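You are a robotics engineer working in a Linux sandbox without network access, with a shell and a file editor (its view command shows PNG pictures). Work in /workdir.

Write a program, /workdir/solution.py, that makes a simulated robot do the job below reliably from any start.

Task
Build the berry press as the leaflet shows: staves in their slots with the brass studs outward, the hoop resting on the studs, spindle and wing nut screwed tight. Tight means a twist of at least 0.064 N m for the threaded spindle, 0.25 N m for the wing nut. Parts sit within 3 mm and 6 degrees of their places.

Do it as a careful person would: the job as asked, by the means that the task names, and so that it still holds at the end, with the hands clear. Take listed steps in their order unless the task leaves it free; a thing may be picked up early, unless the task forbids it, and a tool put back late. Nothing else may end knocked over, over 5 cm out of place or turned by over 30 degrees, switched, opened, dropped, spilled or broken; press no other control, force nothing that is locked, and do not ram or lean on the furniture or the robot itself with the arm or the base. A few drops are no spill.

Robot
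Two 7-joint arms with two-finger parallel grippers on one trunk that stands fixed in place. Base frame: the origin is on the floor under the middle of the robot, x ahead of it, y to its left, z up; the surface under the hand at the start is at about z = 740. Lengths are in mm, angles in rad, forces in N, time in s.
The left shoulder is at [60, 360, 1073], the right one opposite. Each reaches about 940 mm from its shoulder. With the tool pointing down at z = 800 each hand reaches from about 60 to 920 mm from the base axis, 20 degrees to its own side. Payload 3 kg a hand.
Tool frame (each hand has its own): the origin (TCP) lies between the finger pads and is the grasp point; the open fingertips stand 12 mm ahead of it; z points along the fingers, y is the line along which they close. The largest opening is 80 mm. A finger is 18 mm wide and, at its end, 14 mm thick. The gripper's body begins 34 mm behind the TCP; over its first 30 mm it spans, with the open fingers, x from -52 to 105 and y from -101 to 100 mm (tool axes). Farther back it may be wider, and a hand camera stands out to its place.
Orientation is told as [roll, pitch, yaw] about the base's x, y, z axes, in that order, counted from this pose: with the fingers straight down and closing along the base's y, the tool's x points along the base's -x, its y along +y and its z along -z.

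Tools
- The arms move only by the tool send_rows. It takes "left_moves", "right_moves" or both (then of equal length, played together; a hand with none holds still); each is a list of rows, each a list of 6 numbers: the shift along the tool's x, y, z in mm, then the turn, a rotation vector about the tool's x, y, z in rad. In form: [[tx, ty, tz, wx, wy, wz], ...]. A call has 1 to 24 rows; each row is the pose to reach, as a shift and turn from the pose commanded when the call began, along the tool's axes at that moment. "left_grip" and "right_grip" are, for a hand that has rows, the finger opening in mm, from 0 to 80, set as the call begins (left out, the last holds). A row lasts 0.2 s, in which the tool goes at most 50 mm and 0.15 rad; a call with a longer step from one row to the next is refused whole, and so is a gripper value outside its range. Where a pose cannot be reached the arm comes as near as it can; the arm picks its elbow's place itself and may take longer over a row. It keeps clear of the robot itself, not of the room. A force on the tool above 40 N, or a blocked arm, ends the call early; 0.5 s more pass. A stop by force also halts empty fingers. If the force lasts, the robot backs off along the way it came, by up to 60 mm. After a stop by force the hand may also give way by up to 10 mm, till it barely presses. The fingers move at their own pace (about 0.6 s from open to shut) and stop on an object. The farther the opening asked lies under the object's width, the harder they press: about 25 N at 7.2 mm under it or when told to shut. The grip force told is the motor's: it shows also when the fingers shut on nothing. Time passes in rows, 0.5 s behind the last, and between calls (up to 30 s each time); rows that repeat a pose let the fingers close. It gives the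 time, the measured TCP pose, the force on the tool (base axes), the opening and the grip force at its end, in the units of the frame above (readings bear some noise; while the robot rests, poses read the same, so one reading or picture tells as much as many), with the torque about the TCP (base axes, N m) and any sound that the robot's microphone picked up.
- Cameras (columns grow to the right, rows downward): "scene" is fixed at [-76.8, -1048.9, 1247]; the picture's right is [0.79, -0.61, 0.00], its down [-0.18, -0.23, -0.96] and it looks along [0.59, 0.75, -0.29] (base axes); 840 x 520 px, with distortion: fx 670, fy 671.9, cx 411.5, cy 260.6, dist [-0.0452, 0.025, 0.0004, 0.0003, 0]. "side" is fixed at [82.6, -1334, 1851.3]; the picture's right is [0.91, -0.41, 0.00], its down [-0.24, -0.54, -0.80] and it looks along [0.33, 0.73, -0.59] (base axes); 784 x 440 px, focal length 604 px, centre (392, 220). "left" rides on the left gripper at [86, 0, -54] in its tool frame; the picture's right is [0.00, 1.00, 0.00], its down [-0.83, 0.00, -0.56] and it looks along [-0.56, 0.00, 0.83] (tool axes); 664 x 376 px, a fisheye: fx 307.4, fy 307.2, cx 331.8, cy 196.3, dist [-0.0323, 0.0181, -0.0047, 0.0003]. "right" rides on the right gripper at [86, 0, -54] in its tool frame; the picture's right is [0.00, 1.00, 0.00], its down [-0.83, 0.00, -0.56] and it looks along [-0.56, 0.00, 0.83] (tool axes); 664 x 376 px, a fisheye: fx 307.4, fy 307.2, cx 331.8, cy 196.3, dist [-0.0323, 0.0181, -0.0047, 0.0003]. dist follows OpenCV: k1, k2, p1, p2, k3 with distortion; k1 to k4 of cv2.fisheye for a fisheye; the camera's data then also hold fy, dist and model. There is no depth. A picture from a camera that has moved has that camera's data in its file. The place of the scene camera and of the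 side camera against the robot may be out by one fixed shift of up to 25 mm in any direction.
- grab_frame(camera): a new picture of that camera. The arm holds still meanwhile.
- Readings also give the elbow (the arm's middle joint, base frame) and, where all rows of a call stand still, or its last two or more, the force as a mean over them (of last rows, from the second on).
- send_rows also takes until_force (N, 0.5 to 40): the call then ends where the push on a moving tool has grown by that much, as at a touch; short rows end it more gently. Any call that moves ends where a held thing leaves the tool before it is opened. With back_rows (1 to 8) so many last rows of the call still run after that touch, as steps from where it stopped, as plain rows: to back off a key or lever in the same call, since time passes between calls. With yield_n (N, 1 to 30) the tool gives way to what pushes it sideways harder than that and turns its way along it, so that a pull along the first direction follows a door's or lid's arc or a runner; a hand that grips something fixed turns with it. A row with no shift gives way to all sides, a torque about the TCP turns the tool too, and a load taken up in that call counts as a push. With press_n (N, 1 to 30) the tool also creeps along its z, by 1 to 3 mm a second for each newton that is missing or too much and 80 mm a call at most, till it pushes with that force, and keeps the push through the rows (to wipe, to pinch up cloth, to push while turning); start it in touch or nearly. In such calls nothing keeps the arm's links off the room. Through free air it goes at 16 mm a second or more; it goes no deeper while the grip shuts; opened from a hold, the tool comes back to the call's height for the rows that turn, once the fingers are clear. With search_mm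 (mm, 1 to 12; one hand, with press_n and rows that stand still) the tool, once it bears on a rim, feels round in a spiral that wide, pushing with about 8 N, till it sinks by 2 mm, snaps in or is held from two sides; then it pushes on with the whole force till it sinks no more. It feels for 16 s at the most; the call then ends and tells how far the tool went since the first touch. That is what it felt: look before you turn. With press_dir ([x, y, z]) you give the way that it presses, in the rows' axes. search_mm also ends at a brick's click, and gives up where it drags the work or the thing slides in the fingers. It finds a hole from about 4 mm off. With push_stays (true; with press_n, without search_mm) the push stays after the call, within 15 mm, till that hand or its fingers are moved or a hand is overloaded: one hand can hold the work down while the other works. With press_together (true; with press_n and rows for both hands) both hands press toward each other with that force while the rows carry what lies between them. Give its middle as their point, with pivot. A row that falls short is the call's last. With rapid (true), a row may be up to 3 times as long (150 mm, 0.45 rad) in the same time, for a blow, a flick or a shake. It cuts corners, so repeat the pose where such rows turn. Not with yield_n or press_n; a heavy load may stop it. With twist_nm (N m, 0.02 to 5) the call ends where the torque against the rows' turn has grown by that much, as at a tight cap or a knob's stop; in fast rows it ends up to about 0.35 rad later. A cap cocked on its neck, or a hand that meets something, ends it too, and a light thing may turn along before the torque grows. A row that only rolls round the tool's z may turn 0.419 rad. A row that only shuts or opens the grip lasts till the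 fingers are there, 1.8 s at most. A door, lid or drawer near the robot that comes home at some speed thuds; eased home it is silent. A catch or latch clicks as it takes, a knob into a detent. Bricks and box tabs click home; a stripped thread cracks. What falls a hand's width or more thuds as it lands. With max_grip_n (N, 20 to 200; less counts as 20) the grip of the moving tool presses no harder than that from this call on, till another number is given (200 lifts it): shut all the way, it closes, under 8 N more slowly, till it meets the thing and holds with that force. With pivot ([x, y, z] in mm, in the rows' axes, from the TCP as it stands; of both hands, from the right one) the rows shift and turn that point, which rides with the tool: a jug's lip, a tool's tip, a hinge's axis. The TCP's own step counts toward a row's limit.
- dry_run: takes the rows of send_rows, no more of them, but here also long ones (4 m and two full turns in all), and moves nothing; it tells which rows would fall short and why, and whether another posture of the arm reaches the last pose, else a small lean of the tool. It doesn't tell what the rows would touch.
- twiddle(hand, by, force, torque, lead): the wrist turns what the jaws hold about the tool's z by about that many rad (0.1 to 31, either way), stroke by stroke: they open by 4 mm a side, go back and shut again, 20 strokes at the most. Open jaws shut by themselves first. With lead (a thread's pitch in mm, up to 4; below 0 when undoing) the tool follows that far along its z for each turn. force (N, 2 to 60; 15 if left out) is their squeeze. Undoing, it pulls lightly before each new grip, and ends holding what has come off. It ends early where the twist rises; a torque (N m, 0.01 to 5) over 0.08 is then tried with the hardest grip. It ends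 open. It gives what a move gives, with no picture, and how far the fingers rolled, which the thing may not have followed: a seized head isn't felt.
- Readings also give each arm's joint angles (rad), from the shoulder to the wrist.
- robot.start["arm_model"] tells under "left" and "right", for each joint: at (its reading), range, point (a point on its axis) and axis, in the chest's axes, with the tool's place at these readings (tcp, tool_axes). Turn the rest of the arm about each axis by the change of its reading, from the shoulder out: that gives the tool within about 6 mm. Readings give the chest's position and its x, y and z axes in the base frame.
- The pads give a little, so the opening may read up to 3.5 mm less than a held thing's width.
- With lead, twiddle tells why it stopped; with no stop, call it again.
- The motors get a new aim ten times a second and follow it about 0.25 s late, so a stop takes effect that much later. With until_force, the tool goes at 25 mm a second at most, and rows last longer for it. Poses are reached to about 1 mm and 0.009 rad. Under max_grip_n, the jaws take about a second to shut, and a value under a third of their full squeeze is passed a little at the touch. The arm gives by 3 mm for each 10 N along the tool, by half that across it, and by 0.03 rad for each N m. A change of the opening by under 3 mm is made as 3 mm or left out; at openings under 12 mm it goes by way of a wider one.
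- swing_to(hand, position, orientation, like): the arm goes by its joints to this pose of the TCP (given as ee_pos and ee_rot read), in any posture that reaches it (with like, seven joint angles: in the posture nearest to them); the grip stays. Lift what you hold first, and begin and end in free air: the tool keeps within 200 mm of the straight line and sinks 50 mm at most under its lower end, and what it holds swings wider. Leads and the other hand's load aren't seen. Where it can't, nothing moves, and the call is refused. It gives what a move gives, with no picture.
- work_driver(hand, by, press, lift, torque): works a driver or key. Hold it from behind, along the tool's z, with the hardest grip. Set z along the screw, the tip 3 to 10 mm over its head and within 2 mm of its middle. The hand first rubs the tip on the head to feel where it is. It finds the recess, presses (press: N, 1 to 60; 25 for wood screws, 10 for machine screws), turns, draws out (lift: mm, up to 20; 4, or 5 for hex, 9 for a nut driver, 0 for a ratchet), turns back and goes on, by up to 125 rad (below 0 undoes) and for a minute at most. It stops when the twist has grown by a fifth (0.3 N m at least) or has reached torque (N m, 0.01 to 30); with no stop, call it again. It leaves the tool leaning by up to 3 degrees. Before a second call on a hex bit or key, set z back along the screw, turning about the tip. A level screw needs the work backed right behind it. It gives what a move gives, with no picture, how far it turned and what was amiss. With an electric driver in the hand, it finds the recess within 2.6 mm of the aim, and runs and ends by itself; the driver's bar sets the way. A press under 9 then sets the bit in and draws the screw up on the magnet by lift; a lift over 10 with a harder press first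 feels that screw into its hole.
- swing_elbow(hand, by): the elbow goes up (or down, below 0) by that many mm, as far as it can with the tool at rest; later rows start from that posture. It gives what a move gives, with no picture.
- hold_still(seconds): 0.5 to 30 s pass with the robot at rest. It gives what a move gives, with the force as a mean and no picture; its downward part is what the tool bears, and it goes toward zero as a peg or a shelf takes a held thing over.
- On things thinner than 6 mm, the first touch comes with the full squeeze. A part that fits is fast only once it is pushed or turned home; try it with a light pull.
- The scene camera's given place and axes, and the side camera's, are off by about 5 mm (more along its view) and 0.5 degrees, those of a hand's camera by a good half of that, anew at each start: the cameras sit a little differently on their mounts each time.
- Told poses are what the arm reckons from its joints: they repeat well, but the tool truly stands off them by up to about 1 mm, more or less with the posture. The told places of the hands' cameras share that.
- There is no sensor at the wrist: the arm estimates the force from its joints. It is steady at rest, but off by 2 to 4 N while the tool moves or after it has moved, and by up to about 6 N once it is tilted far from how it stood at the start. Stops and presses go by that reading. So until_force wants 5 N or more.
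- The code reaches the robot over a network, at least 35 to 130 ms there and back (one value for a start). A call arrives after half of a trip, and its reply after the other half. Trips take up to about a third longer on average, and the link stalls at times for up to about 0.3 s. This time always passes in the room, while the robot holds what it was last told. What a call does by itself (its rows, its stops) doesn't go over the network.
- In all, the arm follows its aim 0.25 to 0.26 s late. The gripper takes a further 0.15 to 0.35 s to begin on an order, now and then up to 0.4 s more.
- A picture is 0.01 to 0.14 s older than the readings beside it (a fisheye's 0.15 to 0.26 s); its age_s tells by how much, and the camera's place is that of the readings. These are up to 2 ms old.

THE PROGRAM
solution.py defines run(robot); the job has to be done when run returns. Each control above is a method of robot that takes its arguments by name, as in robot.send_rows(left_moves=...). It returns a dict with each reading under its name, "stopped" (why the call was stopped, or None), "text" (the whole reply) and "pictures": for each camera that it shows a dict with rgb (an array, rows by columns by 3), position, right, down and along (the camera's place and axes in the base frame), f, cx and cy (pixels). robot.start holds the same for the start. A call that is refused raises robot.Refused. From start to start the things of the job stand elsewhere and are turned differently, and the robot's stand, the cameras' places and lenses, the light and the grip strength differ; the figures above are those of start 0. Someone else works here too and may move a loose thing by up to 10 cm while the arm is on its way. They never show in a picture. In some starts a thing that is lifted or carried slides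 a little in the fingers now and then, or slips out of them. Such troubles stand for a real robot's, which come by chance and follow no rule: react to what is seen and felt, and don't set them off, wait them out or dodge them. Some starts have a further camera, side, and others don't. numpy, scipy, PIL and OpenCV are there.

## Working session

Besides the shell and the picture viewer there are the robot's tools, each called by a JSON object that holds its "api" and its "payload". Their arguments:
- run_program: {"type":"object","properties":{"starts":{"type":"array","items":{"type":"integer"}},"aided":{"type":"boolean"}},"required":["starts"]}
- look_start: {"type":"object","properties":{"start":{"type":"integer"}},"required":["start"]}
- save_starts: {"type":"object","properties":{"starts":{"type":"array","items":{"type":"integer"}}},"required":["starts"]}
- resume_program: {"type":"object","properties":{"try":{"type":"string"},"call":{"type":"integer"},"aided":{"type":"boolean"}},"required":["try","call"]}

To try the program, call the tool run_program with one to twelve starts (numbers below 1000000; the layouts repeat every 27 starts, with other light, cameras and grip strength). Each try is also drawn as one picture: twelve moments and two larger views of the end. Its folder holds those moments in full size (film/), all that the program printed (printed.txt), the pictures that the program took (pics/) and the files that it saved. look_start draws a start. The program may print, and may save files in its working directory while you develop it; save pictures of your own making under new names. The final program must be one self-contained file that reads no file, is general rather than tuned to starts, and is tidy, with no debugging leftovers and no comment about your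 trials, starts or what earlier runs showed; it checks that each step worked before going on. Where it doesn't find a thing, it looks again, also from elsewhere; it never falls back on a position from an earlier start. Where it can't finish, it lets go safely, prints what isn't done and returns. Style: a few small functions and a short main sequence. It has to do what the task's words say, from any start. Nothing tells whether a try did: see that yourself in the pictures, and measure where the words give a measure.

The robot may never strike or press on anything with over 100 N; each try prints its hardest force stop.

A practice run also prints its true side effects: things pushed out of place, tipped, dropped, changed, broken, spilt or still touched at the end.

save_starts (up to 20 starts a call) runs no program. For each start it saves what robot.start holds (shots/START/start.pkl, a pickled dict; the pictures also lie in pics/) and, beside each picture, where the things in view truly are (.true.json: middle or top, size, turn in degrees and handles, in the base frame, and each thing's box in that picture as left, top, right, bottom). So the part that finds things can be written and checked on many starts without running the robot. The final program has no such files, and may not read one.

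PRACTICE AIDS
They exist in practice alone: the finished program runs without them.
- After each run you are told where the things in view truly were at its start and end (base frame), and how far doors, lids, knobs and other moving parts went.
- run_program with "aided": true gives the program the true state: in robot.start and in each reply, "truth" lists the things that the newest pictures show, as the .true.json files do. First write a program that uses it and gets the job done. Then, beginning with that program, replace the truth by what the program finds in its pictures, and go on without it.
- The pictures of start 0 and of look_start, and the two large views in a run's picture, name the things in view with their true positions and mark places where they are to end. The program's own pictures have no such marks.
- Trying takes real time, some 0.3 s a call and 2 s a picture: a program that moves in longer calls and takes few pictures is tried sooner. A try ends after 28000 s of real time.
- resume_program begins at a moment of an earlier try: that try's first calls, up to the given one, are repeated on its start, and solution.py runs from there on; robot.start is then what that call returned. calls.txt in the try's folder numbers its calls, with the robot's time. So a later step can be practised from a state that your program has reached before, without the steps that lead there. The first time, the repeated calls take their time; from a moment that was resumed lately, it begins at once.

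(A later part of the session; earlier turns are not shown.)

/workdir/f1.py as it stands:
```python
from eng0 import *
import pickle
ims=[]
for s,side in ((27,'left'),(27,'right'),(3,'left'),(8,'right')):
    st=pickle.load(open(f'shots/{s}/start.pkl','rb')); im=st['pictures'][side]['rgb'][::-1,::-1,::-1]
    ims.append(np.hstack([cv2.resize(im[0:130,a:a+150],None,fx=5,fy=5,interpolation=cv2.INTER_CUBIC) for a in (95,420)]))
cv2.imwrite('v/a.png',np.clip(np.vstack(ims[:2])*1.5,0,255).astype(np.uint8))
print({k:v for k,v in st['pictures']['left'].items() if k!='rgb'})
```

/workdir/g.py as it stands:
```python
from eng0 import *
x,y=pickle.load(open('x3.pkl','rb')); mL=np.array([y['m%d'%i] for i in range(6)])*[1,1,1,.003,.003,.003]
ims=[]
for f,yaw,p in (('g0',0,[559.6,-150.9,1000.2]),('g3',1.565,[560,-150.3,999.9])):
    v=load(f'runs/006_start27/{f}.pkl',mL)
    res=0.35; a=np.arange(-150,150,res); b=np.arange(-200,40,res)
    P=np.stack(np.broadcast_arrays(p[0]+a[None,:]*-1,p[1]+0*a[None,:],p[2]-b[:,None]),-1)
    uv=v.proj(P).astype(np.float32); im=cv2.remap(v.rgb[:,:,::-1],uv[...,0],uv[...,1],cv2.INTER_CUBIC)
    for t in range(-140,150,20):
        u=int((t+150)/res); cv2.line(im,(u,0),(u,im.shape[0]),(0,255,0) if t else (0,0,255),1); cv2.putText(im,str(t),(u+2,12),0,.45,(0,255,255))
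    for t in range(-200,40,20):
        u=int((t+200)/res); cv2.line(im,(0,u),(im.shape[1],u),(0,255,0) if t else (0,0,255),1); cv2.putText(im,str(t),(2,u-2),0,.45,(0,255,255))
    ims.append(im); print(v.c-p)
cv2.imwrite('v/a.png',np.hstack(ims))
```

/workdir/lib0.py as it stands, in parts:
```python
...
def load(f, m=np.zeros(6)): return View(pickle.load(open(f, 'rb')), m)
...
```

{"api": "resume_program", "payload": {"try": "007_start27", "call": 71}}

```text
start 27: the program ran to its end; ended at 125 s after 50 calls; force stops 0; side effects: none; picture: runs/013_start27/film.png
truly, at the start (base frame, mm): berry press pan middle [842.0, -42.0, 767.0], turned -90.0 degrees; oak stave middle [605.0, 313.0, 800.0], turned -89.0 degrees; oak stave middle [606.0, 261.0, 800.0], turned -89.0 degrees; oak stave middle [607.0, 209.0, 800.0], turned -89.0 degrees; oak stave middle [608.0, 157.0, 800.0], turned -89.0 degrees; oak stave middle [609.0, 105.0, 800.0], turned -89.0 degrees; oak stave middle [665.0, 314.0, 800.0], turned -89.0 degrees; oak stave middle [666.0, 262.0, 800.0], turned -89.0 degrees; oak stave middle [667.0, 210.0, 800.0], turned -89.0 degrees; oak stave middle [668.0, 158.0, 800.0], turned -89.0 degrees; oak stave middle [669.0, 106.0, 800.0], turned -89.0 degrees; steel hoop middle [793.0, 212.0, 758.0], turned -89.0 degrees; strainer disc middle [835.0, -232.0, 761.0], turned -89.0 degrees; return spring middle [765.0, -495.0, 751.0], turned 4.0 degrees; pressure plate middle [640.0, -201.0, 765.0], turned -32.0 degrees; dark spacer middle [837.0, -335.0, 758.0], turned -89.0 degrees
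truly, at the end (base frame, mm): berry press pan middle [644.0, -51.0, 767.0], turned -92.0 degrees; oak stave middle [605.0, 313.0, 800.0], turned -89.0 degrees; oak stave middle [606.0, 261.0, 800.0], turned -89.0 degrees; oak stave middle [607.0, 209.0, 800.0], turned -89.0 degrees; oak stave middle [608.0, 157.0, 800.0], turned -89.0 degrees; oak stave middle [609.0, 105.0, 800.0], turned -89.0 degrees; oak stave middle [665.0, 314.0, 800.0], turned -89.0 degrees; oak stave middle [666.0, 262.0, 800.0], turned -89.0 degrees; oak stave middle [667.0, 210.0, 800.0], turned -89.0 degrees; oak stave middle [668.0, 158.0, 800.0], turned -89.0 degrees; oak stave middle [669.0, 106.0, 800.0], turned -89.0 degrees; steel hoop middle [793.0, 212.0, 758.0], turned -89.0 degrees; strainer disc middle [835.0, -232.0, 761.0], turned -89.0 degrees; return spring middle [765.0, -495.0, 751.0], turned 4.0 degrees; pressure plate middle [640.0, -201.0, 765.0], turned -32.0 degrees; dark spacer middle [837.0, -335.0, 758.0], turned -89.0 degrees
.0, 161.1, 1239.0] None
[ 659.8 -100.3  989.6] [0.003, 0.003, 0.901] [ 0.92   0.81  -0.429  1.126  0.325  1.272  1.415] [258.1, 158.1, 1236.3] None
[ 659.9 -100.1  989. ] [0.004, -0.002, 1.203] [ 0.969  0.831 -0.515  1.121  0.387  1.285  1.691] [252.9, 151.0, 1233.0] None
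[ 659.8 -100.2  989.5] [0.003, -0.002, 1.354] [ 0.979  0.836 -0.532  1.121  0.403  1.288  1.836] [252.1, 149.0, 1232.0] None
[660.3 -99.7 989.6] [0.003, -0.001, 1.501] [ 0.988  0.84  -0.552  1.119  0.419  1.292  1.976] [250.9, 147.9, 1232.1] None
[ 659.6 -100.5  989.6] [0.005, 0.0, 1.651] [ 1.077  0.892 -0.721  1.11   0.56   1.328  2.072] [242.9, 135.0, 1222.9] None
[ 659.8 -100.9  989.8] [0.0, -0.005, 1.801] [ 1.271  1.169 -1.279  1.066  1.077  1.531  2.075] [224.2, 97.0, 1175.0] None
t: 110.5
left_ee_pos: [659.8, -100.9, 989.8]
left_ee_rot: [0.0, -0.005, 1.801]
left_force: [-0.2, -0.8, 0.4]
left_torque: [0.1, 0.26, -0.04]
left_width: 80.0
left_finger_force: 0.1
left_joint angles: [1.271, 1.169, -1.279, 1.066, 1.077, 1.531, 2.075]
left_elbow: [224.2, 97.0, 1175.0]
right_ee_pos: [498.7, -449.3, 1050.6]
right_ee_rot: [-0.002, 0.002, 0.0]
right_force: [-0.4, -1.0, 0.2]
right_torque: [0.28, 0.02, 0.02]
right_width: 29.6
right_finger_force: 0.0
right_joint angles: [0.098, -0.286, -0.286, 2.426, -0.098, 0.995, -0.124]
right_elbow: [49.0, -384.0, 1397.9]
left joints allow a turn about the tool's z of: [5.934, 0.0]
chest position: [0.1, 0.3, 1073.0]
chest axes: [[1.0, -0.0001, 0.0], [0.0001, 1.0, -0.0001], [0.0, 0.0001, 1.0]]
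770 [ 676. -102.  960.] [ 675.9 -101.5  959.8] [-0.005, 0.004, 0.003] [ 1.166  1.126 -1.065  1.016  0.93   1.426  0.319] [ 1.5 -0.2 -0.2] [246.0, 111.0, 1173.0] None
785 [ 688. -111.  960.] [ 687.9 -111.   960.1] [0.002, -0.002, 0.003] [ 1.077  1.178 -1.038  0.846  0.927  1.471  0.375] [1.2 0.1 0.4] [269.0, 122.8, 1154.1] None
795 [ 696. -117.  960.] [ 695.5 -117.2  960.2] [0.002, -0.002, -0.005] [ 0.991  1.227 -1.014  0.686  0.927  1.515  0.417] [-0.3 -0.1 -0.4] [290.1, 137.0, 1137.9] None
800 [ 700. -120.  960.] [ 700.3 -119.8  959.1] [0.002, -0.002, 0.002] [ 0.876  1.292 -0.979  0.469  0.922  1.573  0.494] [ 0.   0.1 -1. ] [314.9, 161.0, 1114.9] None
805 [ 704. -123.  960.] [ 700.2 -119.7  959.1] [0.002, 0.0, 0.002] [ 0.869  1.295 -0.972  0.457  0.918  1.578  0.497] [-0.1 -0.2 -1. ] [316.8, 162.0, 1113.9] None
810 [ 708. -126.  960.] [ 700.2 -119.4  958.6] [0.004, 0.0, 0.002] [ 0.852  1.306 -0.965  0.426  0.915  1.585  0.508] [-0.5 -1.1  0. ] [320.1, 165.9, 1111.2] None
```

```bash
cd /workdir; head -22 runs/013_start27/printed.txt | cut -c1-1500
```

```text
Px=659.60(0.03) Py=-50.13(0.02) Pz=740.01(0.05) Pa=-1.90(0.04) med 0.151 664
sx=658.98(0.17) sy=-49.14(0.08) sz=779.66(0.32) srx=-0.30(0.05) sry=-0.64(0.19) med 0.154 101
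tip [  0.319   0.972 155.041]
servo 6 [ 0.13  0.   -0.15]
down 80.0 [660.3 -51.  924.5] [-0.002, 0.002, 0.0] F [-0.7 -1.8  0.9] [0.35, 0.03, 0.2] w 11.6 40.2 stopped in row 5 (right hand): the force on the tool changed by as much as was asked; the commanded pose now lies on the row's line, as far along as the tool got ["stopped in row 5 (right hand): the force on the tool changed by as much as was asked; the commanded pose now lies on the row's line, as far along as the tool got"]
open 82.6 [660.3 -51.  924.5] [-0.002, 0.002, 0.0] F [-0.8 -1.1  0.9] [0.31, 0.03, 0.25] w 29.6 0.1 None []
sx=659.10(0.23) sy=-50.35(0.08) sz=767.60(0.64) srx=-0.18(0.04) sry=0.49(0.16) med 0.183 134
{'stopped': None, 'text': 'left hand would fall short: row 15 (row 15: joint 7 at its end (1 is at the shoulder); short by 0.0 mm and 0.07 rad; another posture of the arm reaches the last pose)', 'left hand would fall short': 'row 15 (row 15: joint 7 at its end (1 is at the shoulder); short by 0.0 mm and 0.07 rad; another posture of the arm reaches the last pose)'}
[640.2  50.1 989.9] [0.001, 0.003, 0.303] [ 0.396  0.408  0.108  1.723 -0.049  1.018  0.826] [242.1, 273.9, 1330.0] None
[639.8  49.9 990.2] [0.002, 0.003, 0.605] [ 0.433  0.407  0.066  1.721 -0.028  1.018  1.114] [240.0, 271.0, 1330.9] None
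[639.7  49.7 990. ] [0.003, 0.005, 0.901] [ 0.468  0.407  0.024  1.723 -0.007  1.016  1.396] [237.9, 267.9, 1331.0] None
[639.9  50.1 990. ] [0.004, 0.005, 1.201] [ 0.504  0.407 -0.017  1.724  0.014  1.014  1.682] [236.0, 264.0, 1330.9] None
[640.   50.2 990. ] [0.0, -0.004, 1.353] [ 0.527  0.405 -0.04   1.724  0.014  1.012  1.836] [235.1, 262.1, 1331.0] None
[639.7  49.8 990.1] [0.0, -0.003, 1.499] [ 0.545  0.407 -0.061  1.724  0.024  1.014  1.976] [234.0, 259.8, 1330.9] None
[639.5  50.3 990.7] [0.002, -0.002, 1.651] [ 0.696  0.414 -0.234  1.723  0.11   1.019  2.075] [226.0, 246.0, 1330.0] None
[639.2  50.1 990.4] [0.005, 0.004, 1.803] [ 1.08   0.503 -0.691  1.712  0.367  1.061  2.07 ] [204.0, 201.0, 1319.1] None
t: 98.7
left_ee_pos: [639.2, 50.1, 990.4]
left_ee_rot: [0.005, 0.004, 1.803]
left_force: [0.2, 0.4, -0.4]
left_torque: [-0.11, 0.18, -0.1]
left_width: 80.0
```

```bash
cd /workdir; mkdir -p old src; mv exp*.py meas*.py cal0.py g.py f1.py x?.pkl m27.npy e4head.py lib0.py old/ 2>/dev/null
cat > src/a_geometry.py <<'E'
"""Builds the berry press. Lengths are in mm, angles in rad; a pose is a 4 x 4 matrix."""
import itertools

import cv2
import numpy as np
from numpy.linalg import inv, norm
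from scipy.optimize import least_squares
from scipy.spatial.transform import Rotation

PI = np.pi


# ---------------------------------------------------------------- poses and solids

def pose(position=(0, 0, 0), turn=(0, 0, 0)):
    matrix = np.eye(4)
    matrix[:3, :3] = cv2.Rodrigues(np.array(turn, float))[0]
    matrix[:3, 3] = position
    return matrix


def shift(x=0, y=0, z=0):
    return pose((x, y, z))


def turn(x=0, y=0, z=0):
    return pose(turn=(x, y, z))


def moved(frame, points):
    return points @ frame[:3, :3].T + frame[:3, 3]


def as_row(step):
    return np.r_[step[:3, 3], Rotation.from_matrix(step[:3, :3]).as_rotvec()]


def around(count):
    return np.arange(count) * 2 * PI / count


def line(start, end, step):
    """Edge elements along a line; each is a point and a second one just beside it."""
    start, span = np.array(start, float), np.subtract(end, start)
    count = max(1, int(norm(span) / step))
    shares = (np.arange(count)[:, None] + [1, 1.01]) / (count + 1)
    return start + shares[..., None] * span


def circle(radius, z, step):
    angles = around(max(12, int(2 * PI * radius / step)))[:, None] + [0, 0.01]
    return np.stack([radius * np.cos(angles), radius * np.sin(angles), np.full_like(angles, z)], -1)


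def chain(corners, step):
    return np.vstack([line(a, b, step) for a, b in zip(corners, corners[1:])])


class Box:
    def __init__(self, *spans, at=np.eye(4)):
        self.spans, self.at, self.back = np.sort(np.array(spans, float)), at, inv(at)

    def own_axes(self, points):
        return points

    def distance(self, points):
        """Signed distance of points from the surface."""
        local = self.own_axes(moved(self.back, points))
        beyond = np.maximum(self.spans[:, 0] - local, local - self.spans[:, 1])
        return norm(np.maximum(beyond, 0), axis=-1) + np.minimum(beyond.max(-1), 0)

    def edges(self, eye, step):
        pairs = itertools.combinations(itertools.product(*self.spans), 2)
        return moved(self.at, np.vstack([line(a, b, step) for a, b in pairs if np.not_equal(a, b).sum() == 1]))


class Tube(Box):
    """Given by its span of radii and its span of heights; a rod's radii start below zero."""

    def own_axes(self, points):
        return np.stack([np.hypot(points[..., 0], points[..., 1]), points[..., 2]], -1)

    def edges(self, eye, step):
        radii, heights = self.spans
        x, y, _ = moved(self.back, eye)
        grazing = np.arccos(min(1, radii[1] / np.hypot(x, y)))
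        side = line((radii[1], 0, heights[0]), (radii[1], 0, heights[1]), step)
        sides = [moved(turn(z=np.arctan2(y, x) + angle), side) for angle in (grazing, -grazing)]
        return moved(self.at, np.vstack([circle(r, z, step) for r in radii if r > 0 for z in heights] + sides))


class Shape:
    """A thing made of solids, with further visible edges as marks."""
    SIGHT = np.r_[np.arange(0.6, 8, 1.2), np.arange(8, 130, 2.4)][:, None]

    def __init__(self, *solids, marks=(), step=3):
        self.solids, self.marks, self.step = solids, list(marks), step
        self.points = self.edges(np.array([0, 1000, 0]))[:, 0]

    def edges(self, eye):
        return np.vstack([solid.edges(eye, self.step) for solid in self.solids] + self.marks)

    def distance(self, points):
        return np.min([solid.distance(points) for solid in self.solids], 0)

    def outline(self, eye):
        """The edge elements that the thing itself does not hide from the eye."""
        edges = self.edges(eye)
        if not self.solids:
            return edges
        rays = eye - edges[:, :1]
        return edges[self.distance(edges[:, :1] + rays / norm(rays, axis=-1, keepdims=True) * self.SIGHT).min(1) > -0.25]
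E
cat > src/c_vision.py <<'E'


# ---------------------------------------------------------------- vision

class View:
    """One picture of a hand camera, with the pose and opening of that hand."""

    def __init__(self, picture, tool, opening, mount):
        self.tool, self.opening, self.camera = tool, opening, tool @ mount
        self.focus = np.array([picture["f"], picture["fy"]], np.float32)
        self.centre = np.array([picture["cx"], picture["cy"]], np.float32)
        self.lens = [float(k) for k in picture["dist"]]
        light = (picture["rgb"].astype(np.float32) / 255) ** 2.2
        self.light = cv2.GaussianBlur(light * (0.15 / np.percentile(light[:, 100:-100, 0], 50)), (0, 0), 0.6)
        self.usable = np.zeros(light.shape[:2], np.uint8)
        cv2.circle(self.usable, (light.shape[1] // 2, light.shape[0] // 2), 322, 1, -1)
        self.usable[:4] = self.usable[-4:] = self.usable[:, :20] = self.usable[:, -20:] = 0
        self.responses = None

    def pixels(self, points):
        """Where points given in the camera's axes lie in the picture."""
        radius = np.hypot(points[..., 0], points[..., 1]) + 1e-6
        angle = np.arctan2(radius, points[..., 2])
        square, (a, b, c, d) = np.minimum(angle * angle, 2), self.lens
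        scale = angle * (1 + square * (a + square * (b + square * (c + square * d)))) / radius
        return points[..., :2] * scale[..., None] * self.focus + self.centre

    def read(self, image, pixels, *layer):
        column = np.clip(pixels[..., 0] + 0.5, 0, self.usable.shape[1] - 1).astype(int)
        row = np.clip(pixels[..., 1] + 0.5, 0, self.usable.shape[0] - 1).astype(int)
        return image[(*layer, row, column)]

    def hide(self, shape, place):
        """Marks the part of the picture that a thing covers as unusable."""
        for solid in shape.solids:
            points = moved(inv(self.camera) @ place, solid.edges(np.array([0, 1000, 0]), 5)[:, 0])
            hull = cv2.convexHull(np.round(self.pixels(points)).astype(np.int32))
            cv2.fillConvexPoly(self.usable, hull, 0)
            cv2.polylines(self.usable, [hull], True, 0, 4)

    def match(self, edges, window):
        """For edge elements in the camera's axes: the nearest edge in the picture, its normal and strength."""
        ends = self.pixels(edges)
        spot, along = ends[:, 0], ends[:, 1] - ends[:, 0]
        along /= norm(along, axis=1, keepdims=True) + 1e-12
        across = along[:, ::-1] * (-1, 1)
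        steps = np.arange(-window - 1, window + 1.01, 0.25)
        grid = spot[:, None] + across[:, None] * steps[:, None]
        profile = np.mean([cv2.remap(self.light, (grid + side * along[:, None]).astype(np.float32), None, cv2.INTER_CUBIC)
                           for side in (-1.5, 0, 1.5)], 0)
        level = np.sqrt(np.maximum(profile.mean(1, keepdims=True), 0) + 0.003)
        slope = 11 * norm((profile[:, 4:] - profile[:, :-4]) / level, axis=2)
        before, middle, after, steps = slope[:, :-2], slope[:, 1:-1], slope[:, 2:], steps[3:-3]
        peaks = (middle >= before) & (middle > after) & (middle > 0.25)
        best = np.arange(len(spot)), (peaks * np.minimum(middle, 1.2) * np.exp(-(steps / window) ** 2)).argmax(1)
        bend = np.minimum(before[best] - 2 * middle[best] + after[best], -1e-9)
        offset = steps[best[1]] + 0.25 * np.clip(0.5 * (before[best] - after[best]) / bend, -1, 1)
        return spot + across * offset[:, None], across, peaks[best] * np.minimum(middle[best], 1)

    def visible(self, shape, place):
        """The edge elements of a thing, placed in the camera's axes, that the picture can show."""
        edges = shape.outline(inv(place)[:3, 3])
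        return edges[self.read(self.usable, self.pixels(moved(place, edges[:, 0]))) > 0]


def fit(sightings, spread, windows=(5, 3, 2, 1.5, 1.5)):
    """Finds the values x that lay the shapes' edges on the pictures' edges.

    A sighting is (view, shape, place), where place(x) is the shape's pose in the camera's axes;
    spread tells how far each value is expected to lie from zero. Gives x and the share of edges that agree.
    """
    spread = np.array(spread, float)
    x = np.zeros(len(spread))
    for window in windows:
        found = []
        for view, shape, place in sightings:
            edges = view.visible(shape, place(x * spread))
            if len(edges) < 12:
                return x * spread, 0
            found.append((view, place, edges[:, 0], *view.match(moved(place(x * spread), edges), window)))
        strength = np.concatenate([entry[-1] for entry in found])

        def misses(x):
            return np.concatenate([((view.pixels(moved(place(x * spread), points)) - spots) * across).sum(1)
                                   for view, place, points, spots, across, _ in found])

        for _ in range(3):
            miss = misses(x)
            slopes = np.array([(misses(x + nudge) - miss) / 1e-3 for nudge in 1e-3 * np.eye(len(x))])
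            weighted = slopes * strength / (1 + (4 * miss / window) ** 2) / 0.6 ** 2
            x = x - np.linalg.solve(weighted @ slopes.T + np.eye(len(x)), weighted @ miss + x)
    return x * spread, np.mean(np.minimum(2 * strength, 1) / (1 + (misses(x) / 0.7) ** 4))


def refine(view, shape, guess, spread, frame=None, **options):
    """Corrects a thing's pose by shifts and turns along the axes of frame. Gives the pose and the agreement."""
    frame = pose(guess[:3, 3]) if frame is None else frame
    ahead, rest = inv(view.camera) @ frame, inv(frame) @ guess
    x, agreement = fit([(view, shape, lambda x: ahead @ pose(x[:3], x[3:]) @ rest)], spread, **options)
    return frame @ pose(x[:3], x[3:]) @ rest, agreement
E
cat > dev.py <<'E'
import glob,pickle,json,time,sys
exec(open('/workdir/src/a_geometry.py').read())
import os
for _f in ('b_things','c_vision'):
    if os.path.exists(f'/workdir/src/{_f}.py'): exec(compile(open(f'/workdir/src/{_f}.py').read(),_f,'exec'))
np.set_printoptions(precision=3,suppress=True,linewidth=170)
def toolof(rep,side):
    T=np.eye(4); T[:3,:3]=Rotation.from_euler('xyz',rep[side+'_ee_rot']).as_matrix()@np.diag([-1.,1,-1]); T[:3,3]=rep[side+'_ee_pos']; return T
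def camof(p):
    T=np.eye(4); u,_,vt=np.linalg.svd(np.array([p['right'],p['down'],p['along']],float).T); T[:3,:3]=u@vt; T[:3,3]=p['position']; return T
def overlay(v,things,size=500,half=None,label=None,rgb=None):
    uv=np.vstack([v.pixels(moved(inv(v.camera)@T,v.visible(s,inv(v.camera)@T)[:,0])) for s,T in things]+[np.zeros((0,2))])
    if not len(uv): uv=np.array([[332.,188]])
    c=(uv.min(0)+uv.max(0))/2; half=half or max((uv.max(0)-uv.min(0)).max()/2+12,25); sc=size/2/half
    M=np.array([[-sc,0,size/2+sc*c[0]],[0,-sc,size/2+sc*c[1]]])
    im=cv2.warpAffine(topic(v),M,(size,size),flags=cv2.INTER_CUBIC)
    for p in uv@M[:,:2].T+M[:,2]: cv2.circle(im,(int(p[0]*16),int(p[1]*16)),14,(0,255,0),-1,cv2.LINE_AA,4)
    if label: cv2.putText(im,label,(4,16),0,.5,(0,0,0),3); cv2.putText(im,label,(4,16),0,.5,(0,255,255),1)
    return im
def topic(v): return (np.clip(v.light*1.7,0,1)**(1/2.2)*255).astype(np.uint8)[:,:,::-1].copy()
def sheet(ims,out='v/a.png',n=3):
    ims=list(ims)
    while len(ims)%n: ims.append(ims[0]*0)
    cv2.imwrite(out,np.vstack([np.hstack(ims[i:i+n]) for i in range(0,len(ims),n)]))
E
cat > t1.py <<'E'
from dev import *
M=[]
for s in range(40):
    st=pickle.load(open(f'shots/{s}/start.pkl','rb'))
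    for side in ('left','right'):
        p=st['pictures'][side]; T=inv(toolof(st,side))@camof(p); M.append(np.r_[T[:3,3],T[:3,2],T[:3,0],p['f'],p['fy'],p['cx'],p['cy'],p['dist'],st[side+'_width']])
M=np.array(M); print(M.mean(0)); print(M.std(0))
E
python3 t1.py
```

```text
[ 86.321  -0.007 -54.376  -0.562   0.      0.827  -0.      1.     -0.    307.4   307.2   331.8   196.3    -0.032   0.018  -0.005   0.     80.01 ]
[0.706 0.772 0.345 0.001 0.001 0.001 0.001 0.    0.001 0.    0.    0.    0.    0.    0.    0.    0.    0.092]
```

```bash
cd /workdir; cat > t2.py <<'E'
from dev import *
NOM=pose((86,0,-54))@np.array([[0,-.827,-.562,0],[1,0,0,0],[0,-.562,.827,0],[0,0,0,1]]); u,_,vt=np.linalg.svd(NOM[:3,:3]); NOM[:3,:3]=u@vt
def pads(w,g):
    xf,xb,y1,y2,z0,z1,y3=g
    E=[]
    for s in (1,-1):
        E+= [chain([(xf,s*(w/2+2),z1),(xf,s*(w/2+y1),z1),(xf,s*(w/2+y2),z0),(xb,s*(w/2+y3),z0),(xb,s*(w/2+2),z0)],1.2)]
    return Shape(marks=E)
G=np.array([9,-9,10.3,10.3,-6,12,10.3])
def coarse(v,sh):
    gray=np.log(v.light.mean(2)+.01)
    # darkness inside the pads against the outside
    g=np.arange(-14,14.1,1.); D=np.stack(np.meshgrid(g,g,g),-1).reshape(-1,3)
    w=v.opening/2
    ins=np.array([(x,s*(w+y),z) for s in(1,-1) for x,y,z in [(9,8.8,-4),(9,8.8,3),(9,8.8,10.5),(9,4,10.5),(3,8.8,-6),(-6,8.8,-6),(-7,4,-6)]])
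    out=np.array([(x,s*(w+y),z) for s in(1,-1) for x,y,z in [(9,12,-4),(9,12,3),(9,12,10.5),(9,4,13.5),(3,12,-7.5),(-6,12,-7.5),(-9,4,-8)]])
    f=lambda P:v.read(gray,v.pixels(moved(inv(NOM),P+D[:,None])))
    sc=np.minimum(f(out)-f(ins),1).mean(1); return D[sc.argmax()],sc.max()
if __name__=='__main__':
  V=[];X=[]
  for s in range(40):
    st=pickle.load(open(f'shots/{s}/start.pkl','rb'))
    for side in ('left','right'):
        v=View(st['pictures'][side],np.eye(4),80,NOM); sh=pads(80,G)
        d,sc=coarse(v,sh)
        T,q=refine(v,sh,pose(d),[3,3,3,.005,.005,.005],frame=pose((86,0,-54)))
        V.append((v,T)); X.append(np.r_[as_row(inv(pose((86,0,-54)))@inv(T)@pose((86,0,-54))),sc,q])
  X=np.array(X); print(X.mean(0),X.std(0),X.min(0),X.max(0),sep='\n'); print(X[54:56])
  pickle.dump(V,open('/tmp/V.pkl','wb'))
  sheet([overlay(v,[(Shape(marks=pads(80,G).marks[:1]),T)],size=400) for v,T in V[:12]],n=4)
E
python3 t2.py
```

```text
[ 1.66   0.251 -2.372  0.    -0.    -0.     0.869  0.629]
[2.737 1.854 3.032 0.004 0.001 0.002 0.053 0.058]
[ -4.751  -4.006 -10.705  -0.01   -0.002  -0.007   0.736   0.447]
[9.707 5.692 6.257 0.011 0.001 0.007 0.964 0.72 ]
[[-0.075  1.773 -2.429  0.     0.001 -0.001  0.88   0.642]
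 [-3.989  5.692  6.257 -0.004  0.001  0.001  0.838  0.698]]
```

View /workdir/v/a.png

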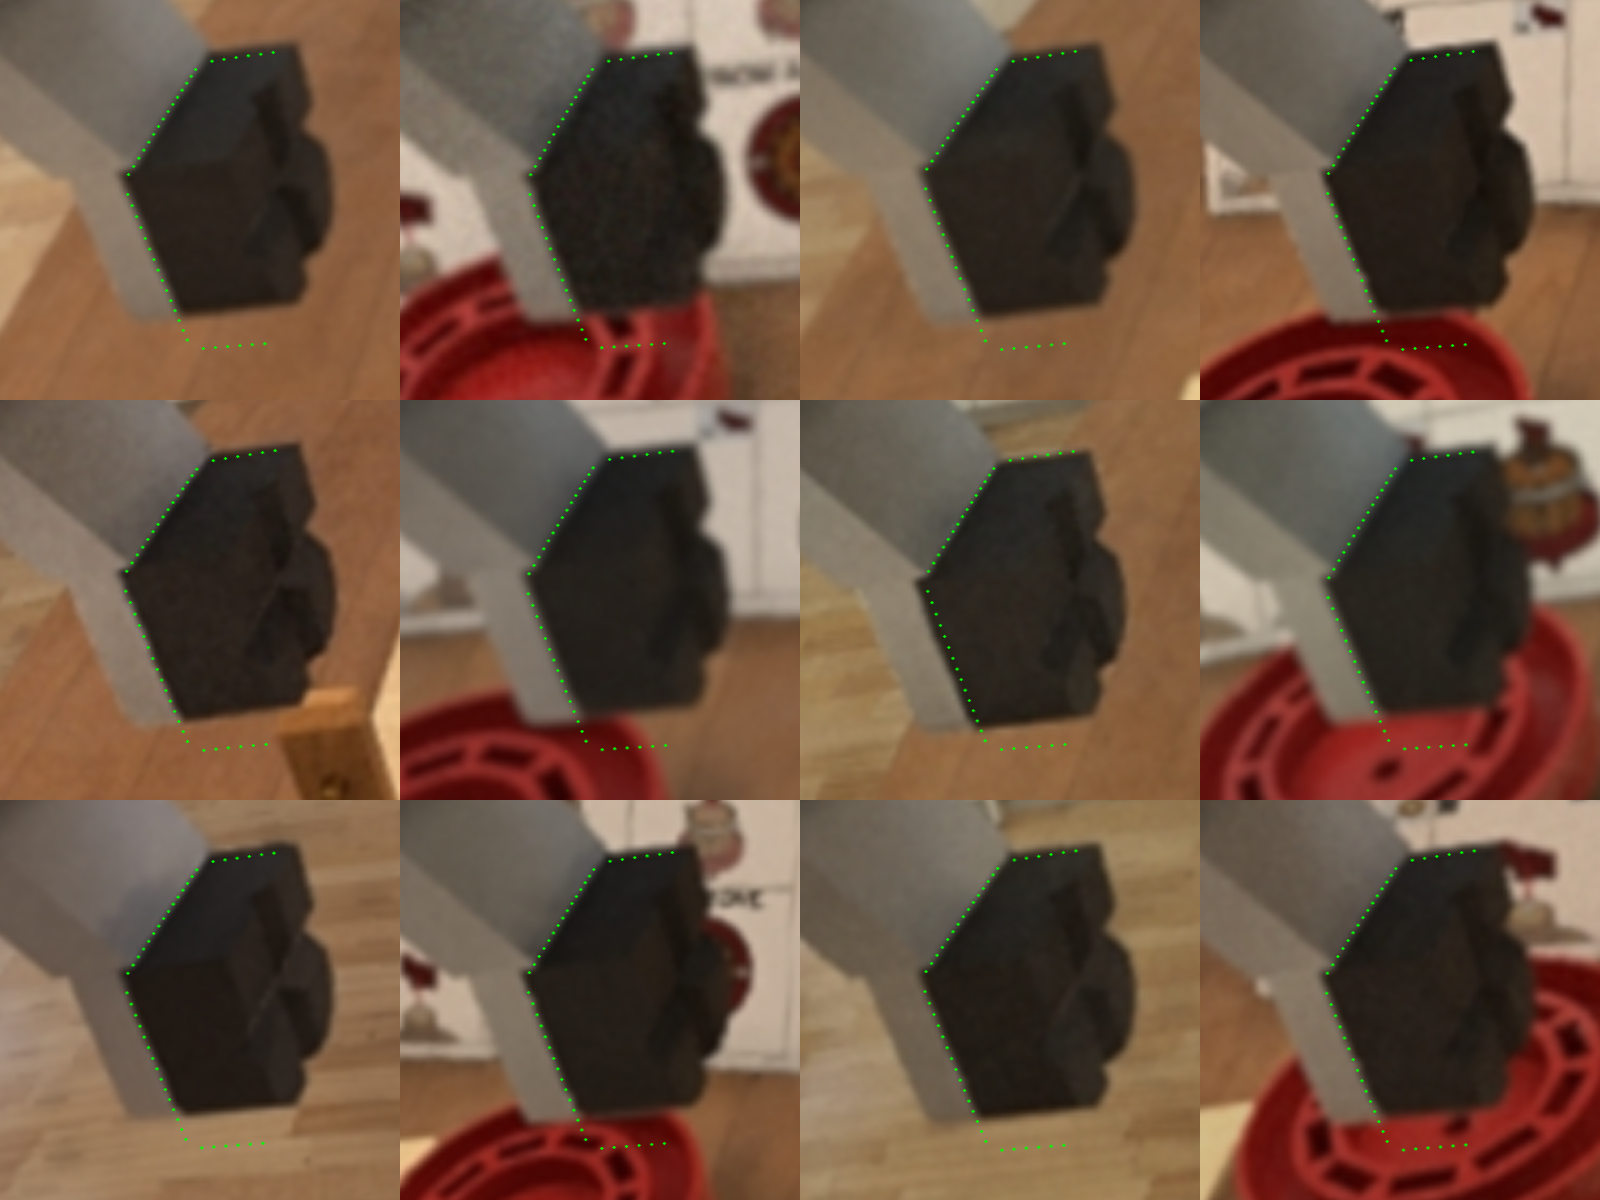

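```bash
cd /workdir; cat > t3.py <<'E'
from t2 import *
import t2
from scipy.sparse import lil_matrix
def pads(w,g):
    xf,xb,y1,y2,z0,z1,y3,zb=g
    E=[]
    for s in (1,-1):
        C=np.array([(xf,s*(w/2+2),z1),(xf,s*(w/2+y1),z1),(xf,s*(w/2+y2),z0),(xb,s*(w/2+y3),zb),(xb,s*(w/2+2),zb)])
        for a,b,n in zip(C,C[1:],(6,13,13,6)):
            t=(np.arange(n)[:,None]+[1,1.01])/(n+1); E.append(a+t[...,None]*(b-a))
    return np.vstack(E)
G=np.array([9,-9,10.3,10.3,-8.,8.5,10.3,-8.])
F=pose((86,0,-54))
items=[];ms=[]
for s in range(40):
    st=pickle.load(open(f'shots/{s}/start.pkl','rb'))
    for side in ('left','right'):
        v=View(st['pictures'][side],np.eye(4),80,NOM)
        d,sc=coarse(v,None); d=d+[0,0,2.5]
        T,q=refine(v,Shape(marks=[pads(80,G)]),pose(d),[3,3,3,.005,.005,.005],frame=F)
        items.append((v,len(ms))); ms.append(as_row(inv(F)@T@F))
for f,k in [('runs/011_start27/a0.pkl',54),('runs/012_start27/b1.pkl',54),('runs/012_start27/b2.pkl',54),('runs/013_start27/s1.pkl',55),('runs/013_start27/s0.pkl',55),('runs/010_start27/pan0.pkl',55)]:
    p=pickle.load(open(f,'rb')); items.append((View(p,np.eye(4),p['w'],NOM),k)); print(p['w'])
ms=np.array(ms); SP=np.array([3,3,3,.005,.005,.005])
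P=lambda m:inv(NOM)@F@pose(m[:3],m[3:])@inv(F)
for win in (3,2,1.5,1.5):
    obs=[v.match(moved(P(ms[k]),pads(v.opening,G)),win) for v,k in items]
    def res(a):
        g=a[:8]; m=a[8:].reshape(-1,6)*SP
        return np.concatenate([((v.pixels(moved(P(m[k]),pads(v.opening,g)[:,0]))-o[0])*o[1]).sum(1)*o[2]/.4 for (v,k),o in zip(items,obs)]+[a[8:]*.5,[(g[0]+g[1])*20,(g[4]-g[7])*20]])
    n=76; S=lil_matrix((n*len(items)+480+2,488))
    for i,(v,k) in enumerate(items): S[i*n:i*n+n,:8]=1; S[i*n:i*n+n,8+6*k:14+6*k]=1
    for j in range(480): S[n*len(items)+j,8+j]=1
    S[-2:,:8]=1
    r=least_squares(res,np.r_[G,(ms/SP).ravel()],jac_sparsity=S,loss='soft_l1',max_nfev=30,x_scale='jac',tr_options=dict(atol=1e-10,btol=1e-10))
    G=r.x[:8]; ms=r.x[8:].reshape(-1,6)*SP
    print(G,np.median(abs(r.fun[:-482]))*.4,ms.mean(0),ms.std(0))
for k in (54,55):
    C=inv(P(ms[k])); print(as_row(inv(NOM)@C))
print(np.round(np.array([r.fun[i*n:i*n+n]*.4 for i in range(80)]).mean(0),2))
E
python3 t3.py
```

```text
24.1
33.9
33.9
29.6
11.6
39.4
[ 8.235 -8.234  9.466  9.632 -4.257 10.326  7.918 -5.81 ] 0.14414975112624392 [ 0.64  -0.261  0.024 -0.    -0.001  0.   ] [2.397 3.071 3.022 0.01  0.007 0.018]
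[ 8.089 -8.086  9.355  9.523 -4.311  9.95   7.575 -6.014] 0.12637500118373993 [ 1.17  -0.231  0.004  0.    -0.002  0.   ] [2.24  2.07  3.144 0.004 0.005 0.007]
[ 8.147 -8.144  9.351  9.503 -4.335  9.89   7.612 -5.959] 0.11846032973845318 [ 1.138 -0.233  0.002  0.    -0.002  0.   ] [2.245 1.889 3.129 0.003 0.005 0.004]
[ 8.147 -8.144  9.346  9.491 -4.341  9.872  7.604 -5.965] 0.11610881563478195 [ 1.149 -0.23  -0.004  0.    -0.002  0.   ] [2.235 1.877 3.149 0.003 0.006 0.004]
[ 1.898  3.742  0.695  0.021 -0.001 -0.001]
[ 5.326  0.229 10.548 -0.001  0.004 -0.   ]
[-0.07  0.03  0.03  0.02  0.11  0.09 -0.28 -0.07 -0.05 -0.02  0.01  0.02  0.01  0.02  0.03  0.02  0.01  0.    0.03  0.85 -0.02 -0.15 -0.1  -0.06 -0.02  0.   -0.01  0.02
  0.04  0.03  0.05  0.02  0.11  0.1   0.05  0.02 -0.05 -0.08  0.06  0.03 -0.02 -0.04 -0.07  0.1   0.17 -0.06 -0.08 -0.06 -0.05 -0.05 -0.03 -0.02 -0.01 -0.01  0.01  0.06
  0.08 -0.78  0.08  0.17  0.16  0.12  0.08  0.1   0.07  0.02 -0.01 -0.05 -0.09 -0.11 -0.15 -0.12 -0.07  0.04  0.06  0.11]
```

```bash
cd /workdir; cat > src/d_hand.py <<'E'


# ---------------------------------------------------------------- the hands

DOWN = turn(y=PI)


def swing_and_yaw(tool):
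    """Splits an orientation into its lean from straight down and its turn about the vertical."""
    axis = np.cross([0, 0, -1], tool[:3, 2])
    swing = axis / (norm(axis) + 1e-9) * np.arctan2(norm(axis), -tool[2, 2])
    upright = inv(pose(turn=swing)) @ tool @ inv(DOWN)
    return swing, np.arctan2(upright[1, 0], upright[0, 0])


class Hand:
    def __init__(self, robot, side):
        self.robot, self.side, self.sign = robot, side, 1 if side == "left" else -1
        self.read(robot.start)
        self.aim = self.tool
        self.shoulder = np.add(robot.start["chest position"], robot.start["arm_model"][side]["point"][0])
        picture = robot.start["pictures"][side]
        axes = Rotation.from_matrix(np.transpose([picture[axis] for axis in ("right", "down", "along")]))
        self.mount = inv(self.tool) @ pose(picture["position"], axes.as_rotvec())
        self.yaw = swing_and_yaw(self.tool)[1]

    def read(self, reply):
        axes = Rotation.from_euler("xyz", reply[self.side + "_ee_rot"])
        self.tool = pose(reply[self.side + "_ee_pos"], axes.as_rotvec()) @ DOWN
        self.opening = reply[self.side + "_width"]
        return reply

    def send(self, poses, grip=None, **options):
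        """Runs through the poses, one row each. Tells why that was cut short, if it was."""
        if grip is not None:
            options[self.side + "_grip"] = float(np.clip(grip, 0, 80))
        options[self.side + "_moves"] = [as_row(inv(self.aim) @ target).tolist() for target in poses]
        stopped = self.read(self.robot.send_rows(**options))["stopped"]
        lag = as_row(inv(poses[-1]) @ self.tool)
        self.aim = self.tool if stopped or norm(lag[:3]) > 2 or norm(lag[3:]) > 0.02 else poses[-1]
        return stopped

    def wound(self, tool):
        """The hand's turn about the vertical, counted from the middle of the wrist's range."""
        x, y, _ = tool[:3, 3] - self.shoulder
        middle = np.arctan2(y, x) - self.sign * PI / 4
        return (swing_and_yaw(tool)[1] - middle + PI) % (2 * PI) - PI

    def move(self, *targets, pace=40, grip=None, **options):
        """Goes to the poses along straight lines. Tells why that was cut short, if it was."""
        rows, start = [], self.aim
        for target in targets:
            (swing, yaw), (end_swing, end_yaw) = swing_and_yaw(start), swing_and_yaw(target)
            spin = (end_yaw - yaw + PI) % (2 * PI) - PI
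            if abs(spin) > 0.3:
                spin += 2 * PI * np.round((self.wound(target) - self.wound(start) - spin) / (2 * PI))
            way = target[:3, 3] - start[:3, 3]
            count = int(max(norm(way) / pace, (abs(spin) + norm(end_swing - swing)) / 0.145)) + 1
            rows += [pose(start[:3, 3] + way * share, swing + (end_swing - swing) * share) @ turn(z=yaw + spin * share) @ DOWN
                     for share in np.arange(1, count + 1) / count]
            start = target
        for first in range(0, len(rows), 24):
            stopped = self.send(rows[first:first + 24], grip, **options)
            if stopped:
                return stopped

    def look(self):
        self.read(self.robot.hold_still(seconds=0.5))
        picture = self.read(self.robot.grab_frame(camera=self.side))["pictures"][self.side]
        return View(picture, self.tool, self.opening, self.mount)
E
cat > hooks.py <<'E'

# ---- development hooks
import pickle as _pk
np.set_printoptions(precision=2, suppress=True, linewidth=170)
_n = [0]
_init = View.__init__
def _vinit(self, picture, tool, opening, mount):
    _init(self, picture, tool, opening, mount); _n[0] += 1; self.n = _n[0]
    _pk.dump(dict(picture={k: (cv2.imencode('.png', v)[1] if k == 'rgb' else v) for k, v in picture.items()}, tool=tool, opening=opening, mount=mount), open('view%03d.pkl' % _n[0], 'wb'))
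View.__init__ = _vinit
E
cat >> dev.py <<'E'
def loadv(f,mount=None):
    d=pickle.load(open(f,'rb')); p=d['picture']; p['rgb']=cv2.imdecode(p['rgb'],1)
    v=View(p,d['tool'],d['opening'],d['mount'] if mount is None else mount); v.pic=p; v.mount=d['mount']; return v
E
cat > collect.py <<'E'
def run(robot):
    P=[t for t in robot.start['truth'] if 'pan' in t['name']][0]['centre']; py=P[1]
    H={s:Hand(robot,s) for s in ('left','right')}
    at=lambda x,y,z,yaw=0,tilt=0: shift(x,y,z)@turn(z=yaw)@DOWN@turn(y=tilt)
    for s,h in H.items(): h.move(at(500,h.sign*480,1050))
    for s,h in H.items():
        g=h.sign
        h.move(at(660,g*80,1020),grip=80); h.look()
        for x,y in ([(600,290),(730,290),(680,170),(680,420)] if g<0 else [(610,260),(740,260)]):
            h.move(at(x,py+g*y,1000),grip=80); h.look()
        if CAL:
            for yaw,w in zip((-1.6,-.8,0,.8,1.6,2.8),(80,20,50,80,35,80)):
                h.move(at(700,py+g*30,940,-g*yaw),grip=w); h.look()
        h.move(at(500,g*480,1050))
E
(cat src/a_geometry.py src/c_vision.py src/d_hand.py hooks.py collect.py; echo CAL=True) > solution.py; python3 -c "
import pickle,json;print(json.load(open('shots/0/pics/000_scene.true.json'))['things'][0])"
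```

```text
{'name': 'berry press pan', 'centre': [842.0, -42.0, 767.0], 'size': [172.0, 203.0, 54.0], 'yaw': -90.0, 'tilt': 0, 'foot_top_z': [740.0, 794.0], 'box': [432, 264, 514, 312]}
```

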